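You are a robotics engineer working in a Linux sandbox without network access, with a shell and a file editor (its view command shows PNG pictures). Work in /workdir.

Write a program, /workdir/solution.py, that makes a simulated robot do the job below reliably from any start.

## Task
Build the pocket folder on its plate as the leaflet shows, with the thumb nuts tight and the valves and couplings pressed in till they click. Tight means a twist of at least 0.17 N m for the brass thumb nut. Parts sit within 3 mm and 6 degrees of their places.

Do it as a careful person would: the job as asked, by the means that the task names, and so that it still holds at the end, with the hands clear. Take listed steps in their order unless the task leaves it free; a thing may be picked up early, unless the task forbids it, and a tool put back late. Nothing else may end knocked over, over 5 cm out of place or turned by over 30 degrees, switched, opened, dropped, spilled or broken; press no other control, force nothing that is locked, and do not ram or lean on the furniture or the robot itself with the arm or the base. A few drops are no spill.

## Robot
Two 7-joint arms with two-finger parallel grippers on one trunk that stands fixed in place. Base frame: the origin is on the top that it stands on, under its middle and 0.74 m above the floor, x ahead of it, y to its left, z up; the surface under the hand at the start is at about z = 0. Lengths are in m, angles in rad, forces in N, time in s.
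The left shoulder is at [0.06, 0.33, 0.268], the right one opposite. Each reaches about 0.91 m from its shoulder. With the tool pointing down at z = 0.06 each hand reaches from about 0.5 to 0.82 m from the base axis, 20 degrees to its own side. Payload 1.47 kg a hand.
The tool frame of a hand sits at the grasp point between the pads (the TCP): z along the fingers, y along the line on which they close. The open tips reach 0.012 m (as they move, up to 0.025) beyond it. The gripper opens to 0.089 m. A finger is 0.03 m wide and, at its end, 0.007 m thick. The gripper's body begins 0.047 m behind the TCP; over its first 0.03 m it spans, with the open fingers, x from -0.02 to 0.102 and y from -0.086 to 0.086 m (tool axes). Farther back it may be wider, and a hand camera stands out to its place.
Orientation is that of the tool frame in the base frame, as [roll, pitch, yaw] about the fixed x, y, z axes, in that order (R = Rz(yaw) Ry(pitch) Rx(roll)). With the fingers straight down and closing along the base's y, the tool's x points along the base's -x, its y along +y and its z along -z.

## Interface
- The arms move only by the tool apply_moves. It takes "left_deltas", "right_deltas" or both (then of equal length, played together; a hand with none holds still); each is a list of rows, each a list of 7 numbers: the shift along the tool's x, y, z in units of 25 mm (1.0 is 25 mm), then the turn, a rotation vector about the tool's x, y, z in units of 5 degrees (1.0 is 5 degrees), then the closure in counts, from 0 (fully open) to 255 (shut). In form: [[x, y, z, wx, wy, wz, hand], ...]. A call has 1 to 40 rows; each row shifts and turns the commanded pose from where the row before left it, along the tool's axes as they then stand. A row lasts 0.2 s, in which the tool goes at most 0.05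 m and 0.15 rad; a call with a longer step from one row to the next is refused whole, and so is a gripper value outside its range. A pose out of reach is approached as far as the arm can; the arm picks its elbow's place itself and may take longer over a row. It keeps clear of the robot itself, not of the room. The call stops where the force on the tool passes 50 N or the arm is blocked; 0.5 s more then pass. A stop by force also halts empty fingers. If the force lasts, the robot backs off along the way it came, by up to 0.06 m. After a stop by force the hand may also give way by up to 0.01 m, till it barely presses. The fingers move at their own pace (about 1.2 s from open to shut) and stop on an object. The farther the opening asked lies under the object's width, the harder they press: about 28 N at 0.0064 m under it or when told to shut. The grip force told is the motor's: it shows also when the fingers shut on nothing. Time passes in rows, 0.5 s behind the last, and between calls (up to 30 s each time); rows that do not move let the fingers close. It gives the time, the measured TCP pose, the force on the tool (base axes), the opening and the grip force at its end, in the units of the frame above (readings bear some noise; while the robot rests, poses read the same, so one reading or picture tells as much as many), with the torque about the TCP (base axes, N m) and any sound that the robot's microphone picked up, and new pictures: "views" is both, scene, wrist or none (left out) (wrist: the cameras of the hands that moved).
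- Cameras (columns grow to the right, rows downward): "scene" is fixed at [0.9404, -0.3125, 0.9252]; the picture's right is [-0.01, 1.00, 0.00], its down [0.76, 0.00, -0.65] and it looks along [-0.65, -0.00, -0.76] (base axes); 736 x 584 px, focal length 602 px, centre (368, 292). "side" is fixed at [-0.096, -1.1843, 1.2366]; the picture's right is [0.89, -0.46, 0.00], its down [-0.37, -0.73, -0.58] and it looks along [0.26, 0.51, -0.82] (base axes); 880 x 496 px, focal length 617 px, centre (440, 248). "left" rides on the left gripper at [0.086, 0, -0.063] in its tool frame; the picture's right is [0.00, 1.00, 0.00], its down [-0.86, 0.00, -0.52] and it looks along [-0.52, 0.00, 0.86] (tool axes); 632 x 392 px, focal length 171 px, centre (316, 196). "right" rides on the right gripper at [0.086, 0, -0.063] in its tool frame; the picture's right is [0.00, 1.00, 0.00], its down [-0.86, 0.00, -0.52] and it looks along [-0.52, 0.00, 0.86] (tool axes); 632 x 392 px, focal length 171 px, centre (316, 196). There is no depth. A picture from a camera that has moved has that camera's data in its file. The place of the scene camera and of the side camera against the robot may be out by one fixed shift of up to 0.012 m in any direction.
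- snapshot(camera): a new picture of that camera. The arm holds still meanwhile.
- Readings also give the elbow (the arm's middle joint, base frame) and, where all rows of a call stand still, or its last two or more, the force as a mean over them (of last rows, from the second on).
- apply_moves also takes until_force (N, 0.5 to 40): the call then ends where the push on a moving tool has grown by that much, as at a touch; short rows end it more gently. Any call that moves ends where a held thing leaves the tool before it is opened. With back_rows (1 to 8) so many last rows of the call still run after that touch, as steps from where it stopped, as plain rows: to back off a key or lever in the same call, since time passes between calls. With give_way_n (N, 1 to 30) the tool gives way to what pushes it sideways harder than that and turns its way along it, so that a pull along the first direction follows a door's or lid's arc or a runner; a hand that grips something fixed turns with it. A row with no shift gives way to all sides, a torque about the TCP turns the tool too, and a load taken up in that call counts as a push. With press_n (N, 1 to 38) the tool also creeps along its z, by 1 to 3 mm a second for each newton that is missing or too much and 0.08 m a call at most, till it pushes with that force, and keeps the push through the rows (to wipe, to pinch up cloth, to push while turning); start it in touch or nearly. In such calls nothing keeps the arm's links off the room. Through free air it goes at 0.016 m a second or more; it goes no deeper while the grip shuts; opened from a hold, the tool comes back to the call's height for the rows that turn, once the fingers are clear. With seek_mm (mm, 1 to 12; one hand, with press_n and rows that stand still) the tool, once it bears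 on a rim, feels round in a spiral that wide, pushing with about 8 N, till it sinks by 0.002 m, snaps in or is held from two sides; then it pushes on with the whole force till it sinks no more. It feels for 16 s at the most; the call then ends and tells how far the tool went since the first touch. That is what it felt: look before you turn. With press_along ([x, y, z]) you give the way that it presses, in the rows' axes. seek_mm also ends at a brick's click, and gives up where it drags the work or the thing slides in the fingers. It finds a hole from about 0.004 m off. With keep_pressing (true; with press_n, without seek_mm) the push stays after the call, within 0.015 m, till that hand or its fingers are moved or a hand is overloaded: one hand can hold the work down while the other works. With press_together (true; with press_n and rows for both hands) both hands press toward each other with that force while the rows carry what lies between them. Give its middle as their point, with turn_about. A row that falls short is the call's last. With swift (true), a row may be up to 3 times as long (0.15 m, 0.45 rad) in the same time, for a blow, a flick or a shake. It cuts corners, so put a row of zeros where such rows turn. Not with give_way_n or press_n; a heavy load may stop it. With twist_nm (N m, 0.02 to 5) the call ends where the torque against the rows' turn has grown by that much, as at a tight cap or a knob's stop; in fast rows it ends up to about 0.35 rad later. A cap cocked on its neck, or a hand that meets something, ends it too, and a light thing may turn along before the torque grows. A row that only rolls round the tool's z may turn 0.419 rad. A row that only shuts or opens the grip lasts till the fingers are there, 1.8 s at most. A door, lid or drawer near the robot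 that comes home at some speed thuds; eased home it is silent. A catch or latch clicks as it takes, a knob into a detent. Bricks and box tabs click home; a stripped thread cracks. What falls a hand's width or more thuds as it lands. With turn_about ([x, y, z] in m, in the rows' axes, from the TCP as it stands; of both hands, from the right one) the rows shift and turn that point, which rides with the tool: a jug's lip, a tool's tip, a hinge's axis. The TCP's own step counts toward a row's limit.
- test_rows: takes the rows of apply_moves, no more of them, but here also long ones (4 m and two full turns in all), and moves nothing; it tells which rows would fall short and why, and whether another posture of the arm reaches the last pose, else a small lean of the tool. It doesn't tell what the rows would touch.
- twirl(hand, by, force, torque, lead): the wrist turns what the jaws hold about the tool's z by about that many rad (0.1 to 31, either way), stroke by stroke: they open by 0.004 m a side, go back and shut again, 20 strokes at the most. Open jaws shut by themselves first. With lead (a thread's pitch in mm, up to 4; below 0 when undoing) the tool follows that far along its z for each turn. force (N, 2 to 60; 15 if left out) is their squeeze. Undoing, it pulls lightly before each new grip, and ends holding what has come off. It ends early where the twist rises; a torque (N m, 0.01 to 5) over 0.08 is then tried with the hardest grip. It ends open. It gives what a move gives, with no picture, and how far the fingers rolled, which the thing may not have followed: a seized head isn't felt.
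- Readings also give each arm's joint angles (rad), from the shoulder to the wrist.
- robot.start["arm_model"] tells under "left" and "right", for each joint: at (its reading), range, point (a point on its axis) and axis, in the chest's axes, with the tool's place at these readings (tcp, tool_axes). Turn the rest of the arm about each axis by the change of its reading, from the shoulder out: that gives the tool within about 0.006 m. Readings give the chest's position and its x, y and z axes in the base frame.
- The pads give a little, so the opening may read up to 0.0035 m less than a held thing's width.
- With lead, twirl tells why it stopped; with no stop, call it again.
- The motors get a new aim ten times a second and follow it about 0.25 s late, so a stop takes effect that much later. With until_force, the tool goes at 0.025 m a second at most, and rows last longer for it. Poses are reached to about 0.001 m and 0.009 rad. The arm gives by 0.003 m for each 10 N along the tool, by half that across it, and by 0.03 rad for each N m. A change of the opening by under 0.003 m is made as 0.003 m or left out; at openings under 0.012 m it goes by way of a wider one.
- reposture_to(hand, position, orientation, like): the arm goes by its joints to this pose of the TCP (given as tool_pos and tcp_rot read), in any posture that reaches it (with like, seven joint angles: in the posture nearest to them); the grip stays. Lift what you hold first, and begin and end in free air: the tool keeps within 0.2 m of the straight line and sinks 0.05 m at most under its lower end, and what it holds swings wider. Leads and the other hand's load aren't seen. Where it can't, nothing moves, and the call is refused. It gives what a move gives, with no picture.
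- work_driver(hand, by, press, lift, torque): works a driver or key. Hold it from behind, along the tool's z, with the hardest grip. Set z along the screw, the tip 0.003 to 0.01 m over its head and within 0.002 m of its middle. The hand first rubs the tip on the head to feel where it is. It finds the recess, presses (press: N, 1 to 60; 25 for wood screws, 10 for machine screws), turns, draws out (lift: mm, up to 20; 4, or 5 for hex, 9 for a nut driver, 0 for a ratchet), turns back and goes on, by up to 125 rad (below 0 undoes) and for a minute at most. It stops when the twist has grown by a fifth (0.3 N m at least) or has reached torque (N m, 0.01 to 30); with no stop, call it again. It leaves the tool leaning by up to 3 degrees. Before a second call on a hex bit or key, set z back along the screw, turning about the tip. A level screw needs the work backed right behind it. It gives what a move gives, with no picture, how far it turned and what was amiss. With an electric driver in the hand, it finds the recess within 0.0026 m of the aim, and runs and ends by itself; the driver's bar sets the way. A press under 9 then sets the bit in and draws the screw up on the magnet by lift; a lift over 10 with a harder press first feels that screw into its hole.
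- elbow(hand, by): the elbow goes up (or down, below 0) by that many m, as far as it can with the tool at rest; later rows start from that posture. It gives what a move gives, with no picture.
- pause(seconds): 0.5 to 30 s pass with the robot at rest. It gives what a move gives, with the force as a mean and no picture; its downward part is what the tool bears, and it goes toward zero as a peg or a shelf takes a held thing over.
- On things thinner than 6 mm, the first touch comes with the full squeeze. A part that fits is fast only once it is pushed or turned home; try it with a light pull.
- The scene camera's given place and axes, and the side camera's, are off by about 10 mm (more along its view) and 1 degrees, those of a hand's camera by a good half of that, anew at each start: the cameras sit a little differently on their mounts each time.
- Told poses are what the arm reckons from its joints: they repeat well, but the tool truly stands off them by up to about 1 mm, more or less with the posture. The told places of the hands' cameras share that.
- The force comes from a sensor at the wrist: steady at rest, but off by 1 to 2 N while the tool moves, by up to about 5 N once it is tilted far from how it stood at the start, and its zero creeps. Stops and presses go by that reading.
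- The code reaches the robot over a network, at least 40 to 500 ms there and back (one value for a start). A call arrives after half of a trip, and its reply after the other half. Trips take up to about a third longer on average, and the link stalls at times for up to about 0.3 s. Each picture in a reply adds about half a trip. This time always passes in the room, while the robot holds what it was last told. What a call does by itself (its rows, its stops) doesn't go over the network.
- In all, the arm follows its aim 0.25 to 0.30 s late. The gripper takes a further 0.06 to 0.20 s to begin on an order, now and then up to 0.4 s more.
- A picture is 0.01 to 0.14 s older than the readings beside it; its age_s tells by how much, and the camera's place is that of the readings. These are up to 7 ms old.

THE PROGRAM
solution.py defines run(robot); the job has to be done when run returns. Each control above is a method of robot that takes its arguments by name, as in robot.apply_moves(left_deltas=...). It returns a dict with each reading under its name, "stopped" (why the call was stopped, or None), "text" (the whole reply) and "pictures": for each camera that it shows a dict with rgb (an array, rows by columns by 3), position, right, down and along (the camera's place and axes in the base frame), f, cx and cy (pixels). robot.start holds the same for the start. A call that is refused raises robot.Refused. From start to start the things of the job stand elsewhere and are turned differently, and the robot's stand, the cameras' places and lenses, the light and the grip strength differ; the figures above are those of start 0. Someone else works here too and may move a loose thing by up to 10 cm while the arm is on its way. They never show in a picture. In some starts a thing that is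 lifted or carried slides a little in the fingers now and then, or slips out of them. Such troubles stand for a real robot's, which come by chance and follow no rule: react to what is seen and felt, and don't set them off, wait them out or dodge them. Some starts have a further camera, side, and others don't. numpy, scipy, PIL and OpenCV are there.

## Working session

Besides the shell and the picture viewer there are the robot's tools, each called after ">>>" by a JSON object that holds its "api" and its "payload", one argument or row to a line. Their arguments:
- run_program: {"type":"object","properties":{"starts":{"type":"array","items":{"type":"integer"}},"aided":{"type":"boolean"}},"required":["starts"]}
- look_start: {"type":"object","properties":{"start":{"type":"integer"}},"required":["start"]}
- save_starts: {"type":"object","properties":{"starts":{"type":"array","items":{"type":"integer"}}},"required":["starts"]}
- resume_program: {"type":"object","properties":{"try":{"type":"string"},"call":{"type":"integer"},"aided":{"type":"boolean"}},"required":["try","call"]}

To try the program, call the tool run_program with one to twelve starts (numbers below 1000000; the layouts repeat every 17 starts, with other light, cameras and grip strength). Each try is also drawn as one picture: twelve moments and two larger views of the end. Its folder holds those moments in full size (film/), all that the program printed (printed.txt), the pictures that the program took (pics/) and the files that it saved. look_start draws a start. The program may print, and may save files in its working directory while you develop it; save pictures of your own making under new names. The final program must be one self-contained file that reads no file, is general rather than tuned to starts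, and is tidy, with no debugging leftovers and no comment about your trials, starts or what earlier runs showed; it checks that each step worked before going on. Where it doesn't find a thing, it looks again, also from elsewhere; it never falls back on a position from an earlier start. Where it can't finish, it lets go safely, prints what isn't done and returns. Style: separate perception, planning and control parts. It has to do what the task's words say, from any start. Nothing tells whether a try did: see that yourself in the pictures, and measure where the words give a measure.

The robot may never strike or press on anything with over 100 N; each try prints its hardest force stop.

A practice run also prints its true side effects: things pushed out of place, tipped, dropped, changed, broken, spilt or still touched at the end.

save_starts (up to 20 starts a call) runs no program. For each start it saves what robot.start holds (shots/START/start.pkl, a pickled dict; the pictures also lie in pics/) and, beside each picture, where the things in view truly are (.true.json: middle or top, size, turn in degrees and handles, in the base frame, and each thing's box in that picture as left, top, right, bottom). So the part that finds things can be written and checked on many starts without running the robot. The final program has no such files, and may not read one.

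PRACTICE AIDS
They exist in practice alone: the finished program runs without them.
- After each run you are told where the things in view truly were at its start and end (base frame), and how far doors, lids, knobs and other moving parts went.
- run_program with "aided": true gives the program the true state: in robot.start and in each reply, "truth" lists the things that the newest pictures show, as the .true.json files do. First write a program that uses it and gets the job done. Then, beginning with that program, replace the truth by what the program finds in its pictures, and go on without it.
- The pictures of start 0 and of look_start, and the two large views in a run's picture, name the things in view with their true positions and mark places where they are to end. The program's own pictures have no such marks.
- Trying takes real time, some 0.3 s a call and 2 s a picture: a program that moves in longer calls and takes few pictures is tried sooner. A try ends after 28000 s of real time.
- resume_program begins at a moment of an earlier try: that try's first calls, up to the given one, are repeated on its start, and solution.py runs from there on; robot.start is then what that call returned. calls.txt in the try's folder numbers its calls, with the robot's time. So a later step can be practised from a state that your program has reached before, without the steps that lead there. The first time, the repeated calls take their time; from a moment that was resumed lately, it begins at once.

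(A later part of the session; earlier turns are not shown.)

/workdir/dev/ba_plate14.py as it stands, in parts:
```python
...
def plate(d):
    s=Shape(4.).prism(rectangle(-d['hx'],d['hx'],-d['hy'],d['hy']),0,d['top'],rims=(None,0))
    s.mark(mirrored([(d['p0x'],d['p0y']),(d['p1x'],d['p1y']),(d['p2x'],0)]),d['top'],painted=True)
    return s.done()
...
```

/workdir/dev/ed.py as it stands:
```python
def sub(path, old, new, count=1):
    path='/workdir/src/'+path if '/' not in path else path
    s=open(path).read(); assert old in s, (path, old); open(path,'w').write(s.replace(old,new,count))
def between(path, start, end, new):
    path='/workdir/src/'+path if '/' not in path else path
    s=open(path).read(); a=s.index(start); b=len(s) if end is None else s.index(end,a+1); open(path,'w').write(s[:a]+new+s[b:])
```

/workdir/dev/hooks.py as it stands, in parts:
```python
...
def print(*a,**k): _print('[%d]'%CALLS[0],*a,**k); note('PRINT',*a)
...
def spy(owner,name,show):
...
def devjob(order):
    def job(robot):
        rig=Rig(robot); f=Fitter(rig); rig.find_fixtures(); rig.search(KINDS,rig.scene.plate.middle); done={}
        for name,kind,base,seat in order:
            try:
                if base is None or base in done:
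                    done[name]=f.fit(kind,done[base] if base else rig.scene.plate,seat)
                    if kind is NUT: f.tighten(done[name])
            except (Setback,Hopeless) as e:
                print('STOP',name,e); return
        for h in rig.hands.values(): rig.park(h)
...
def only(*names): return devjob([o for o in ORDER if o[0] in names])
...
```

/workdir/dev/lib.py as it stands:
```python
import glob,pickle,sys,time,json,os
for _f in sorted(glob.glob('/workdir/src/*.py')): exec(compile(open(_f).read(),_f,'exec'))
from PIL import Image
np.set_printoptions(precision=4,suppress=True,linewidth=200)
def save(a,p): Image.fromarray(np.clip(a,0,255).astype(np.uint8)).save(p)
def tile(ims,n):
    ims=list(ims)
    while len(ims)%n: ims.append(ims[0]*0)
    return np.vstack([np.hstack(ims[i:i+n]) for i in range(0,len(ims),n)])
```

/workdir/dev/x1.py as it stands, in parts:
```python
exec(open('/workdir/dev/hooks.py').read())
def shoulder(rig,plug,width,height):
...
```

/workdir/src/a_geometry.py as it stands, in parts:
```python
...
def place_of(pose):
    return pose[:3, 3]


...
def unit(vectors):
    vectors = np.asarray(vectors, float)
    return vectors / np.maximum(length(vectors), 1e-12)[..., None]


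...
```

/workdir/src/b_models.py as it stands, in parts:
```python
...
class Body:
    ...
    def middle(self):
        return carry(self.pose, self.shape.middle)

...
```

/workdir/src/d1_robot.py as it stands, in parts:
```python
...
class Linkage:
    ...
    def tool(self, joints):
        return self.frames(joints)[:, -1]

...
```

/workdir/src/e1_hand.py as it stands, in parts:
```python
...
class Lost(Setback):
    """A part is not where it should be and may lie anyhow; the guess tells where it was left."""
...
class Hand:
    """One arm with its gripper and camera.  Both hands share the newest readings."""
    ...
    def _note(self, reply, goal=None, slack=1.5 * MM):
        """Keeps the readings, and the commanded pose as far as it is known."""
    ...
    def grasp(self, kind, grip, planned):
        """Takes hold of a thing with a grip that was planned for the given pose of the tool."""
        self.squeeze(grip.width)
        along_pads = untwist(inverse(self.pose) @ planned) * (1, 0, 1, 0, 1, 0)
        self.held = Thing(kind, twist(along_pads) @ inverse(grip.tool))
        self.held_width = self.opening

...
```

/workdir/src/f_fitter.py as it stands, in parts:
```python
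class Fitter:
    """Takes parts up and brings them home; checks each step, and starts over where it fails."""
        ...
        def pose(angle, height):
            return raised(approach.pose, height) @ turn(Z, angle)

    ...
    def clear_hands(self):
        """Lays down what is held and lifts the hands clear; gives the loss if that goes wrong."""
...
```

```bash
cd /workdir && cat > dev/inject.py <<'E'
# development only: lets parts fall on purpose while they are carried
def inject(first=0.55,later=0.12):
    go=Hand.go_by_joints; grasp=Hand.grasp; fit_=Fitter.fit; S=dict(n=0,armed=False,rnd=None)
    def f(s,*a): S['n']=0; S['rnd']=S['rnd'] or np.random.default_rng(int(abs(s.scene.plate.pose[0,3])*1e6)); return fit_(s,*a)
    def g(s,*a): grasp(s,*a); S['armed']=S['rnd'].random()<(later if S['n'] else first); S['n']+=1
    def h(s,joints):
        if not (s.held and S['armed']): return go(s,joints)
        rnd=S['rnd']; way=place_of(s.arm.tool(joints)[0])-place_of(s.pose); go(s,s.joints+rnd.uniform(0.05,0.95)*(joints-s.joints)); S['armed']=False
        step=unit(way*(1,1,0))*rnd.uniform(0.002,0.016); row=np.r_[step@s.aim[:3,:3]/0.025,0,0,0]; shut=255*(1-s.asked/FULL_OPENING); op=s.held_width+3*MM; name=s.held.kind.name; s.held=None; s.asked=op
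        s._note(s.robot.apply_moves(**{s.side+'_deltas':[[*row,shut]]+[[*row,255*(1-op/FULL_OPENING)]]*3}))
        raise Lost('INJECTED drop of %s at %s'%(name,np.round(place_of(s.pose),3)))
    Hand.go_by_joints,Hand.grasp,Fitter.fit=h,g,f
E
cat >> dev/spies.py <<'E'
spy(Rig,'_examine',lambda r,s,g,o:'guess %s ev %.2f -> %s'%(np.round(g.middle,3),g.evidence,r and 'ev %.2f %s down %s floor %.1f'%(r.evidence,np.round(r.middle,3),np.round(r.down,2),r.floor/MM)))
spy(G,'strays',lambda r,*a:' '.join('%.2f@%s'%(t.evidence,np.round(t.middle[:2],2)) for t in r[:5]))
E
cat > solution.py <<'E'
exec(open('/workdir/dev/hooks.py').read())
exec(open('/workdir/dev/inject.py').read())
inject()
run=only('t','b0','b1','c0','c1','n0','v0','v1','m','r','g')
E
python - <<'E'
exec(open('/workdir/dev/ed.py').read())
sub('/workdir/dev/hooks.py',"print('STOP',name,e); return","print('STOP',name,e); f.clear_hands()")
E
cat > dev/build.py <<'E'
import glob
s=''.join(open(f).read() for f in sorted(glob.glob('/workdir/src/*.py')))
open('/workdir/solution.py','w').write(s); compile(s,'solution.py','exec'); print(len(s.split('\n')),'lines, longest',max(map(len,s.split('\n'))))
E
python -c "import pyflakes" 2>&1
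```

```text
Traceback (most recent call last):
  File "<string>", line 1, in <module>
    import pyflakes
ModuleNotFoundError: No module named 'pyflakes'
```

>>> {"api": "run_program", "payload": {
  "starts": [71,73,80,78],
  "aided": true
}}

```text
start 71: the program ran to its end; ended at 2140 s after 1000 calls; force stops 0; side effects: none; picture: runs/031_start71/film.png
truly, at the start (base frame, m): pocket template middle [0.564, 0.542, 0.013], turned 70.0 degrees; long folding bar middle [0.029, 0.591, 0.014], turned -89.0 degrees; air cylinder middle [0.206, -0.118, 0.015], turned -65.0 degrees; short folding bar middle [0.225, 0.596, 0.014], turned -107.0 degrees; air cylinder middle [0.253, -0.289, 0.015], turned -13.0 degrees; short folding bar middle [0.003, 0.432, 0.014], turned -132.0 degrees; air cylinder middle [0.403, -0.308, 0.015], turned 141.0 degrees; long folding bar middle [0.384, 0.512, 0.014], turned -20.0 degrees; air cylinder middle [0.568, -0.088, 0.015], turned 95.0 degrees; air manifold middle [0.328, 0.692, 0.011], turned -161.0 degrees; brass thumb nut middle [0.196, -0.236, 0.007], turned 167.0 degrees; throttle valve middle [0.354, -0.213, 0.007], turned -57.0 degrees; brass thumb nut middle [0.183, -0.041, 0.007], turned -113.0 degrees; throttle valve middle [0.439, -0.015, 0.007], turned -6.0 degrees; brass thumb nut middle [0.086, 0.028, 0.007], turned 16.0 degrees; throttle valve middle [0.296, -0.204, 0.007], turned 145.0 degrees
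truly, at the end (base frame, m): pocket template middle [0.345, 0.199, 0.027], turned -90.0 degrees; long folding bar middle [0.029, 0.591, 0.014], turned -89.0 degrees; air cylinder middle [0.142, -0.12, 0.015], turned -69.0 degrees; short folding bar middle [0.274, 0.238, 0.028], turned 63.0 degrees; air cylinder middle [0.356, 0.32, 0.029], turned 3.0 degrees; short folding bar middle [0.003, 0.432, 0.014], turned -132.0 degrees; air cylinder middle [0.24, 0.256, 0.029], turned 63.0 degrees; long folding bar middle [0.358, 0.281, 0.028], turned 3.0 degrees; air cylinder middle [0.568, -0.088, 0.015], turned 95.0 degrees; air manifold middle [0.448, 0.2, 0.025], turned -90.0 degrees; brass thumb nut middle [0.196, -0.236, 0.007], turned 167.0 degrees; throttle valve middle [0.356, 0.317, 0.051], turned -87.0 degrees; brass thumb nut middle [0.354, 0.35, 0.051], turned -59.0 degrees; throttle valve middle [0.439, -0.015, 0.007], turned -6.0 degrees; brass thumb nut middle [0.086, 0.028, 0.007], turned 16.0 degrees; throttle valve middle [0.513, 0.217, 0.007], turned 91.0 degrees
[180] template: it lies otherwise than it seemed
[242] cylinder: it doesn't lie where it was seen
[264] cylinder: INJECTED drop of cylinder at [ 0.407 -0.114  0.143]
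[301] cylinder: it has been laid down and must be looked at anew
[333] cylinder: it has been laid down and must be looked at anew
[382] cylinder: the right hand fell short of its goal
[582] valve: INJECTED drop of valve at [0.544 0.119 0.149]
[594] no view: the left arm found no way
[883] green coupling: INJECTED drop of green coupling at [ 0.415 -0.132  0.165]
[980] fitted 11, clock 2139 cpu 241 real 2390 views 157

start 73: the program ran to its end; ended at 2412 s after 1287 calls; force stops 0; side effects: none; picture: runs/031_start73/film.png
truly, at the start (base frame, m): pocket template middle [0.439, 0.036, 0.013], turned 27.0 degrees; long folding bar middle [0.091, -0.041, 0.014], turned 102.0 degrees; air cylinder middle [0.133, -0.67, 0.015], turned 22.0 degrees; short folding bar middle [0.264, 0.02, 0.014], turned 105.0 degrees; air cylinder middle [0.322, -0.57, 0.015], turned -120.0 degrees; short folding bar middle [0.102, 0.078, 0.014], turned -23.0 degrees; air cylinder middle [0.323, -0.716, 0.015], turned 162.0 degrees; long folding bar middle [0.267, 0.095, 0.014], turned 172.0 degrees; air cylinder middle [0.228, -0.85, 0.015], turned 92.0 degrees; air manifold middle [0.376, 0.204, 0.011], turned -178.0 degrees; brass thumb nut middle [0.086, -0.418, 0.007], turned -32.0 degrees; throttle valve middle [0.526, -0.586, 0.007], turned 172.0 degrees; brass thumb nut middle [0.119, -0.54, 0.007], turned -118.0 degrees; throttle valve middle [0.246, -0.781, 0.007], turned 165.0 degrees; brass thumb nut middle [0.15, -0.468, 0.007], turned -161.0 degrees; throttle valve middle [0.411, -0.505, 0.007], turned -117.0 degrees
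truly, at the end (base frame, m): pocket template middle [0.344, -0.3, 0.027], turned -90.0 degrees; long folding bar middle [0.359, -0.22, 0.028], turned 3.0 degrees; air cylinder middle [0.133, -0.67, 0.015], turned 22.0 degrees; short folding bar middle [0.274, -0.263, 0.028], turned 63.0 degrees; air cylinder middle [0.24, -0.245, 0.029], turned 63.0 degrees; short folding bar middle [0.102, 0.078, 0.014], turned -23.0 degrees; air cylinder middle [0.357, -0.181, 0.029], turned 3.0 degrees; long folding bar middle [0.381, -0.098, 0.013], turned 79.0 degrees; air cylinder middle [0.228, -0.85, 0.015], turned 92.0 degrees; air manifold middle [0.449, -0.299, 0.025], turned -90.0 degrees; brass thumb nut middle [0.086, -0.418, 0.007], turned -32.0 degrees; throttle valve middle [0.242, -0.246, 0.051], turned -36.0 degrees; brass thumb nut middle [0.119, -0.54, 0.007], turned -118.0 degrees; throttle valve middle [0.507, -0.2, 0.007], turned 62.0 degrees; brass thumb nut middle [0.354, -0.15, 0.051], turned 83.0 degrees; throttle valve middle [0.411, -0.505, 0.007], turned -117.0 degrees
[93] template: it lies otherwise than it seemed
[128] template: INJECTED drop of template at [ 0.438 -0.041  0.126]
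[173] long bar: INJECTED drop of long bar at [ 0.372 -0.124  0.123]
[199] long bar: the long bar slipped out of the fingers
[246] short bar: INJECTED drop of short bar at [ 0.285 -0.098  0.132]
[297] cylinder: INJECTED drop of cylinder at [ 0.413 -0.317  0.122]
[327] cylinder: it has been laid down and must be looked at anew
[356] cylinder: it has been laid down and must be looked at anew
[415] cylinder: the cylinder slipped out of the fingers
[579] valve: INJECTED drop of valve at [ 0.395 -0.194  0.135]
[1080] green coupling: INJECTED drop of green coupling at [ 0.291 -0.586  0.108]
[1284] fitted 11, clock 2412 cpu 349 real 2888 views 206

start 80: the program ran to its end; ended at 1757 s after 836 calls; force stops 0; side effects: none; picture: runs/031_start80/film.png
truly, at the start (base frame, m): pocket template middle [0.435, 0.56, 0.013], turned -38.0 degrees; long folding bar middle [0.018, 0.512, 0.014], turned -80.0 degrees; air cylinder middle [0.327, -0.171, 0.015], turned -8.0 degrees; short folding bar middle [0.246, 0.696, 0.014], turned 145.0 degrees; air cylinder middle [0.096, 0.0, 0.015], turned 9.0 degrees; short folding bar middle [0.119, 0.491, 0.014], turned 173.0 degrees; air cylinder middle [0.285, -0.065, 0.015], turned 86.0 degrees; long folding bar middle [0.529, 0.782, 0.014], turned 143.0 degrees; air cylinder middle [0.246, -0.181, 0.015], turned 40.0 degrees; air manifold middle [0.311, 0.815, 0.011], turned 65.0 degrees; brass thumb nut middle [0.397, -0.114, 0.007], turned 96.0 degrees; throttle valve middle [0.517, 0.058, 0.007], turned 57.0 degrees; brass thumb nut middle [0.106, 0.24, 0.007], turned 129.0 degrees; throttle valve middle [0.467, -0.125, 0.007], turned -38.0 degrees; brass thumb nut middle [0.176, -0.012, 0.007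], turned -116.0 degrees; throttle valve middle [0.208, 0.03, 0.007], turned -143.0 degrees
truly, at the end (base frame, m): pocket template middle [0.345, 0.299, 0.027], turned -90.0 degrees; long folding bar middle [0.018, 0.512, 0.014], turned -80.0 degrees; air cylinder middle [0.24, 0.355, 0.029], turned 63.0 degrees; short folding bar middle [0.274, 0.337, 0.028], turned 63.0 degrees; air cylinder middle [0.096, 0.0, 0.015], turned 9.0 degrees; short folding bar middle [0.119, 0.491, 0.014], turned 173.0 degrees; air cylinder middle [0.356, 0.42, 0.029], turned 3.0 degrees; long folding bar middle [0.358, 0.382, 0.028], turned 3.0 degrees; air cylinder middle [0.246, -0.181, 0.015], turned 40.0 degrees; air manifold middle [0.448, 0.3, 0.025], turned -90.0 degrees; brass thumb nut middle [0.397, -0.114, 0.007], turned 96.0 degrees; throttle valve middle [0.517, 0.058, 0.007], turned 57.0 degrees; brass thumb nut middle [0.106, 0.24, 0.007], turned 129.0 degrees; throttle valve middle [0.356, 0.418, 0.051], turned -87.0 degrees; brass thumb nut middle [0.176, -0.012, 0.007], turned -116.0 degrees; throttle valve middle [0.489, 0.334, 0.007], turned 146.0 degrees
[162] long bar: INJECTED drop of long bar at [0.511 0.63  0.14 ]
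[203] short bar: INJECTED drop of short bar at [0.463 0.61  0.138]
[473] valve: INJECTED drop of valve at [0.422 0.21  0.109]
[642] manifold: INJECTED drop of manifold at [0.463 0.59  0.123]
[757] green coupling: INJECTED drop of green coupling at [ 0.192 -0.052  0.109]
[831] fitted 11, clock 1757 cpu 223 real 2014 views 131

start 78: the program ran to its end; ended at 3060 s after 1601 calls; force stops 0; side effects: none; picture: runs/031_start78/film.png
truly, at the start (base frame, m): pocket template middle [0.466, 0.436, 0.013], turned 157.0 degrees; long folding bar middle [0.263, 0.385, 0.014], turned -53.0 degrees; air cylinder middle [0.354, -0.361, 0.015], turned -177.0 degrees; short folding bar middle [0.339, 0.599, 0.014], turned 114.0 degrees; air cylinder middle [0.054, -0.12, 0.015], turned -132.0 degrees; short folding bar middle [0.027, 0.142, 0.014], turned -23.0 degrees; air cylinder middle [0.105, -0.202, 0.015], turned 76.0 degrees; long folding bar middle [0.125, 0.462, 0.014], turned -143.0 degrees; air cylinder middle [0.228, -0.264, 0.015], turned -153.0 degrees; air manifold middle [0.24, 0.573, 0.011], turned 121.0 degrees; brass thumb nut middle [0.47, -0.036, 0.007], turned -164.0 degrees; throttle valve middle [0.474, -0.16, 0.007], turned 40.0 degrees; brass thumb nut middle [0.238, -0.129, 0.007], turned 3.0 degrees; throttle valve middle [0.375, -0.096, 0.007], turned -178.0 degrees; brass thumb nut middle [0.471, -0.091, 0.007], turned 174.0 degrees; throttle valve middle [0.175, -0.41, 0.007], turned -66.0 degrees
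truly, at the end (base frame, m): pocket template middle [0.295, 0.101, 0.027], turned -90.0 degrees; long folding bar middle [0.308, 0.181, 0.028], turned 3.0 degrees; air cylinder middle [0.306, 0.22, 0.029], turned 3.0 degrees; short folding bar middle [0.339, 0.599, 0.014], turned 114.0 degrees; air cylinder middle [0.19, 0.155, 0.029], turned 65.0 degrees; short folding bar middle [0.224, 0.138, 0.028], turned 63.0 degrees; air cylinder middle [0.088, -0.174, 0.015], turned -164.0 degrees; long folding bar middle [0.125, 0.462, 0.014], turned -143.0 degrees; air cylinder middle [0.402, -0.164, 0.033], turned 176.0 degrees; air manifold middle [0.399, 0.1, 0.025], turned -90.0 degrees; brass thumb nut middle [0.47, -0.036, 0.007], turned -164.0 degrees; throttle valve middle [0.474, -0.16, 0.007], turned 40.0 degrees; brass thumb nut middle [0.304, 0.25, 0.051], turned 6.0 degrees; throttle valve middle [0.375, -0.096, 0.007], turned -178.0 degrees; brass thumb nut middle [0.471, -0.091, 0.007], turned 174.0 degrees; throttle valve middle [0.306, 0.218, 0.052], turned 161.0 degrees
[184] cylinder: INJECTED drop of cylinder at [ 0.167 -0.204  0.204]
[210] cylinder: INJECTED drop of cylinder at [ 0.398 -0.166  0.143]
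[424] valve: INJECTED drop of valve at [ 0.262 -0.356  0.123]
[574] no view: the left arm found no way
[772] manifold: INJECTED drop of manifold at [0.29  0.501 0.118]
[792] manifold: the manifold slipped out of the fingers
[849] manifold: it doesn't go into its place
[873] manifold: INJECTED drop of manifold at [0.464 0.265 0.118]
[929] manifold: it doesn't go into its place
[987] manifold: it doesn't go into its place
[1045] manifold: it doesn't go into its place
[1102] manifold: it doesn't go into its place
[1126] manifold: the manifold slipped out of the fingers
[1154] manifold: INJECTED drop of manifold at [0.409 0.086 0.12 ]
[1207] red coupling: the red coupling slipped out of the fingers
[1332] red coupling: INJECTED drop of red coupling at [0.417 0.288 0.127]
[1376] red coupling: the red coupling slipped out of the fingers
[1460] green coupling: the green coupling slipped out of the fingers
[1532] fitted 11, clock 3060 cpu 367 real 3778 views 228
```

```bash
cd /workdir && cat > dev/sum.sh <<'E'
#!/bin/bash
# sum.sh run start from to [pattern]
awk -v a=${3:-0} -v b=${4:-99999} '$1 ~ /^[0-9]+$/ {c=$1} c>=a && c<=b && ($1=="#" || $1=="PRINT") {print c, $0}' runs/$(printf %03d $1)_start$2/log.txt | grep -E "${5:-PRINT|_plan|_examine|strays}" | sed -E 's/ +/ /g; s/# //; s/\[ /[/g; s/ \]/]/g; s/\b0\././g' | cut -c1-${W:-150}
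E
chmod +x dev/sum.sh; for s in 71 73; do echo == $s; dev/sum.sh 31 $s 250 1290 "PRINT|_examine|strays"; done
```

```text
== 71
264 PRINT cylinder: INJECTED drop of cylinder at [.407 -.114 .143]
270 strays .70@[.31 -.03] .57@[.32 -.06]
279 _examine guess [.31 -.027 .013] ev .70 -> ev .73 [.311 -.028 .015] down [-.01 1. .01] floor -.7 cpu 5.5
301 PRINT cylinder: it has been laid down and must be looked at anew
314 _examine guess [.394 .517 .043] ev .00 -> ev .72 [.393 .518 .043] down [-1. .01 .] floor -.3 cpu 10.4
333 PRINT cylinder: it has been laid down and must be looked at anew
343 _examine guess [.416 .52 .015] ev .00 -> ev .79 [.416 .519 .015] down [-. . -1.] floor -.5 cpu 10.8
382 PRINT cylinder: the right hand fell short of its goal
582 PRINT valve: INJECTED drop of valve at [.544 .119 .149]
594 PRINT no view: the left arm found no way
594 _examine guess [.148 .297 .007] ev .37 -> ev .27 [.136 .285 .013] down [.64 . -.77] floor -1.9 cpu 1.4
604 _examine guess [.514 .218 .007] ev .48 -> ev .51 [.514 .217 .007] down [1. . .] floor -.0 cpu 1.4
604 strays .46@[.51 .22]
608 strays .34@[.23 .01]
612 strays .39@[.51 .21] .30@[.24 .39] .26@[.2 .38] .24@[.24 .38] .23@[.22 .38]
616 strays .52@[.52 .22] .42@[.35 .] .40@[.5 .21] .28@[.07 .02] .22@[.2 .04]
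625 _examine guess [.348 .002 .009] ev .42 -> ev .26 [.351 .01 .012] down [.99 . -.11] floor 4.1 cpu 1.3
632 strays .54@[.22 .14]
645 _examine guess [.218 .144 .02] ev .54 -> ev .15 [.209 .13 .027] down [.57 -. -.82] floor 11.4 cpu 1.6
654 _examine guess [.503 .213 .009] ev .40 -> ev .46 [.513 .217 .007] down [1. . .] floor -.0 cpu 1.2
658 strays .21@[.35 .68]
662 strays .40@[.51 .22]
666 strays .33@[.35 .38] .30@[.44 .39] .30@[.22 .39] .28@[.21 .36] .25@[.34 .38]
671 strays .56@[.81 -.28] .49@[.8 -.28] .42@[.79 -.27] .30@[.44 -.19]
671 _examine guess [.815 -.276 .004] ev .56 -> None
671 _examine guess [.801 -.28 .008] ev .49 -> None
671 _examine guess [.79 -.269 .012] ev .42 -> None
674 strays .36@[.43 -.53]
678 strays .44@[-.16 .] .36@[.27 -.06] .29@[.33 .01] .29@[.18 .03] .26@[.23 .01]
690 _examine guess [-.16 .003 .007] ev .44 -> ev .03 [-.161 .008 .014] down [.38 -. -.92] floor -2.9 cpu 1.5
701 strays .62@[.06 .03] .32@[.05 -.02] .22@[.07 .05]
701 _examine guess [.057 .033 .007] ev .62 -> None
706 strays .61@[.13 .93] .60@[.13 .91] .36@[.2 .34] .27@[.2 .36] .21@[.21 .37]
706 _examine guess [.129 .933 .009] ev .61 -> None
716 _examine guess [.133 .915 .005] ev .60 -> None cpu 1.1
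727 _examine guess [.27 -.065 .01] ev .36 -> ev .14 [.278 -.053 .008] down [.84 . -.54] floor -2.2 cpu 1.4
736 _examine guess [.234 .012 .02] ev .34 -> ev .29 [.231 .016 .007] down [1. -. -.] floor -.1 cpu 1.6
750 _examine guess [.585 -.495 .007] ev .36 -> ev .17 [.586 -.493 .018] down [.98 -. -.21] floor 9.8 cpu 1.3
759 _examine guess [.758 -.29 .007] ev .32 -> ev .09 [.773 -.291 .015] down [.57 . -.82] floor .2 cpu 1.0
883 PRINT green coupling: INJECTED drop of green coupling at [.415 -.132 .165]
899 _examine guess [.312 -.033 .009] ev .59 -> ev .55 [.312 -.033 .009] down [1. -. .] floor .2 cpu 1.7
980 PRINT fitted 11, clock 2139 cpu 241 real 2390 views 157
== 73
252 strays .79@[.35 -.02] .45@[.35 -.13]
261 _examine guess [.348 -.017 .002] ev .79 -> ev .72 [.346 -.013 .014] down [. . -1.] floor .3 cpu 5.5
297 PRINT cylinder: INJECTED drop of cylinder at [.413 -.317 .122]
300 strays .80@[.42 -.36] .71@[.42 -.33]
309 _examine guess [.422 -.357 .03] ev .80 -> ev .68 [.422 -.359 .031] down [-.01 -.99 -.12] floor 13.8 cpu 10.3
327 PRINT cylinder: it has been laid down and must be looked at anew
338 _examine guess [.274 .037 .043] ev .00 -> ev .67 [.274 .036 .043] down [-1. -. -.] floor -.2 cpu 9.1
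356 PRINT cylinder: it has been laid down and must be looked at anew
366 _examine guess [.296 .04 .015] ev .00 -> ev .36 [.275 .04 .014] down [.07 -1. .01] floor -2.3 cpu 9.8
370 strays .80@[.27 .04] .40@[.23 .04]
379 _examine guess [.266 .04 .015] ev .80 -> ev .77 [.267 .04 .015] down [-. -. -1.] floor -.1 cpu 7.0
415 PRINT cylinder: the cylinder slipped out of the fingers
428 _examine guess [.275 .002 .015] ev .80 -> ev .81 [.275 .002 .015] down [-. -. -1.] floor -.6 cpu 9.8
579 PRINT valve: INJECTED drop of valve at [.395 -.194 .135]
592 _examine guess [.557 -.397 .007] ev .33 -> ev .38 [.569 -.397 .023] down [.27 . -.96] floor 5.9 cpu 1.3
602 _examine guess [.567 -.233 .007] ev .34 -> ev .33 [.566 -.23 .016] down [.99 -. -.14] floor 7.7 cpu 1.3
614 _examine guess [-.164 -.037 .007] ev .34 -> ev .08 [-.182 -.034 .025] down [.3 -. -.96] floor 7.8 cpu 5.0
628 _examine guess [.555 -.466 .007] ev .41 -> ev .35 [.567 -.465 .025] down [.32 -. -.95] floor 7.7 cpu 7.8
637 _examine guess [.507 -.202 .007] ev .54 -> ev .47 [.507 -.202 .007] down [1. -. -.] floor -.0 cpu 1.3
637 strays .53@[.51 -.2]
640 strays .36@[.28 -.24]
643 strays .32@[.41 -.51]
646 strays .24@[.2 -.17] .21@[.18 -.22] .21@[.17 -.23]
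650 strays .48@[.51 -.2] .45@[.57 -.23] .24@[.56 -.29]
659 _examine guess [.282 -.24 .021] ev .36 -> ev .29 [.28 -.244 .021] down [1. . .] floor 14.0 cpu 1.5
668 _examine guess [.412 -.508 .004] ev .32 -> ev .45 [.41 -.506 .007] down [1. -. .] floor .0 cpu 1.3
671 strays .33@[.46 -.49] .27@[.42 -.49]
676 strays .33@[.2 -.16] .27@[.2 -.15]
679 strays 
686 strays .33@[-.09 -.]
698 _examine guess [.202 -.164 .021] ev .33 -> ev .19 [.205 -.162 .028] down [.95 . -.32] floor 19.3 cpu 1.4
707 _examine guess [.456 -.488 .004] ev .33 -> ev .26 [.451 -.491 .011] down [.98 . -.21] floor 2.5 cpu 1.1
711 strays .55@[.06 .05] .36@[.07 .07] .31@[.19 -.15] .28@[.2 -.17] .23@[.18 -.17]
729 _examine guess [.062 .051 .007] ev .55 -> ev .16 [.063 .038 .025] down [.96 . .26] floor 14.8 cpu 1.3
736 strays .28@[.2 -.46]
739 strays .38@[.45 -.51] .30@[.44 -.51] .28@[.81 -.65] .28@[.42 -.51]
742 strays 
751 _examine guess [.447 -.509 .01] ev .38 -> ev .30 [.447 -.498 .023] down [.74 . -.67] floor 9.8 cpu 1.3
760 _examine guess [.195 -.147 .021] ev .31 -> ev .10 [.204 -.145 .023] down [.99 . .16] floor 14.7 cpu 1.4
764 strays .59@[.79 -.78] .59@[.81 -.78]
764 _examine guess [.794 -.785 .006] ev .59 -> None
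764 _examine guess [.806 -.78 .008] ev .59 -> None
778 _examine guess [-.094 -.57 .007] ev .42 -> ev .25 [-.101 -.568 .009] down [.84 -. -.55] floor -1.4 cpu 1.3
778 strays .32@[-.09 -.57]
783 _examine guess [-.31 .503 .007] ev .34 -> None
1080 PRINT green coupling: INJECTED drop of green coupling at [.291 -.586 .108]
1092 _examine guess [.329 -.686 .009] ev .56 -> ev .47 [.329 -.685 .009] down [1. -. -.] floor .1 cpu 1.6
1092 strays .53@[.33 -.69]
1095 strays .37@[.33 -.68]
1098 strays 
1101 strays 
1106 strays 
1110 strays 
1113 strays .60@[.33 -.68]
1118 strays 
1124 strays .25@[.42 -.3]
1135 _examine guess [.422 -.297 .029] ev .25 -> ev .31 [.424 -.302 .038] down [.9 -. -.43] floor 25.3 cpu 1.6
1139 strays 
1143 strays 
1147 strays 
1153 strays 
1162 strays 
1165 strays 
1168 strays 
1171 strays 
1175 strays 
1180 strays 
1185 strays 
1284 PRINT fitted 11, clock 2412 cpu 349 real 2888 views 206
```

```bash
cd /workdir; ls; wc -l src/*.py; cat solution.py; cat dev/build.py; ls runs | tail -5
```

```text
bak
data
dev
pics
runs
shots
solution.py
src
start0
   272 src/a_geometry.py
   363 src/b_models.py
   321 src/c1_views.py
   186 src/c2_things.py
   138 src/c2b_strays.py
   157 src/c3_scene.py
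   112 src/d1_robot.py
   166 src/d2_paths.py
   445 src/d3_transfers.py
   196 src/e1_hand.py
   248 src/e2_rig.py
   332 src/f_fitter.py
    41 src/g_job.py
  2977 total
exec(open('/workdir/dev/hooks.py').read())
exec(open('/workdir/dev/inject.py').read())
inject()
run=only('t','b0','b1','c0','c1','n0','v0','v1','m','r','g')
import glob
s=''.join(open(f).read() for f in sorted(glob.glob('/workdir/src/*.py')))
open('/workdir/solution.py','w').write(s); compile(s,'solution.py','exec'); print(len(s.split('\n')),'lines, longest',max(map(len,s.split('\n'))))
030_start66
031_start71
031_start73
031_start78
031_start80
```

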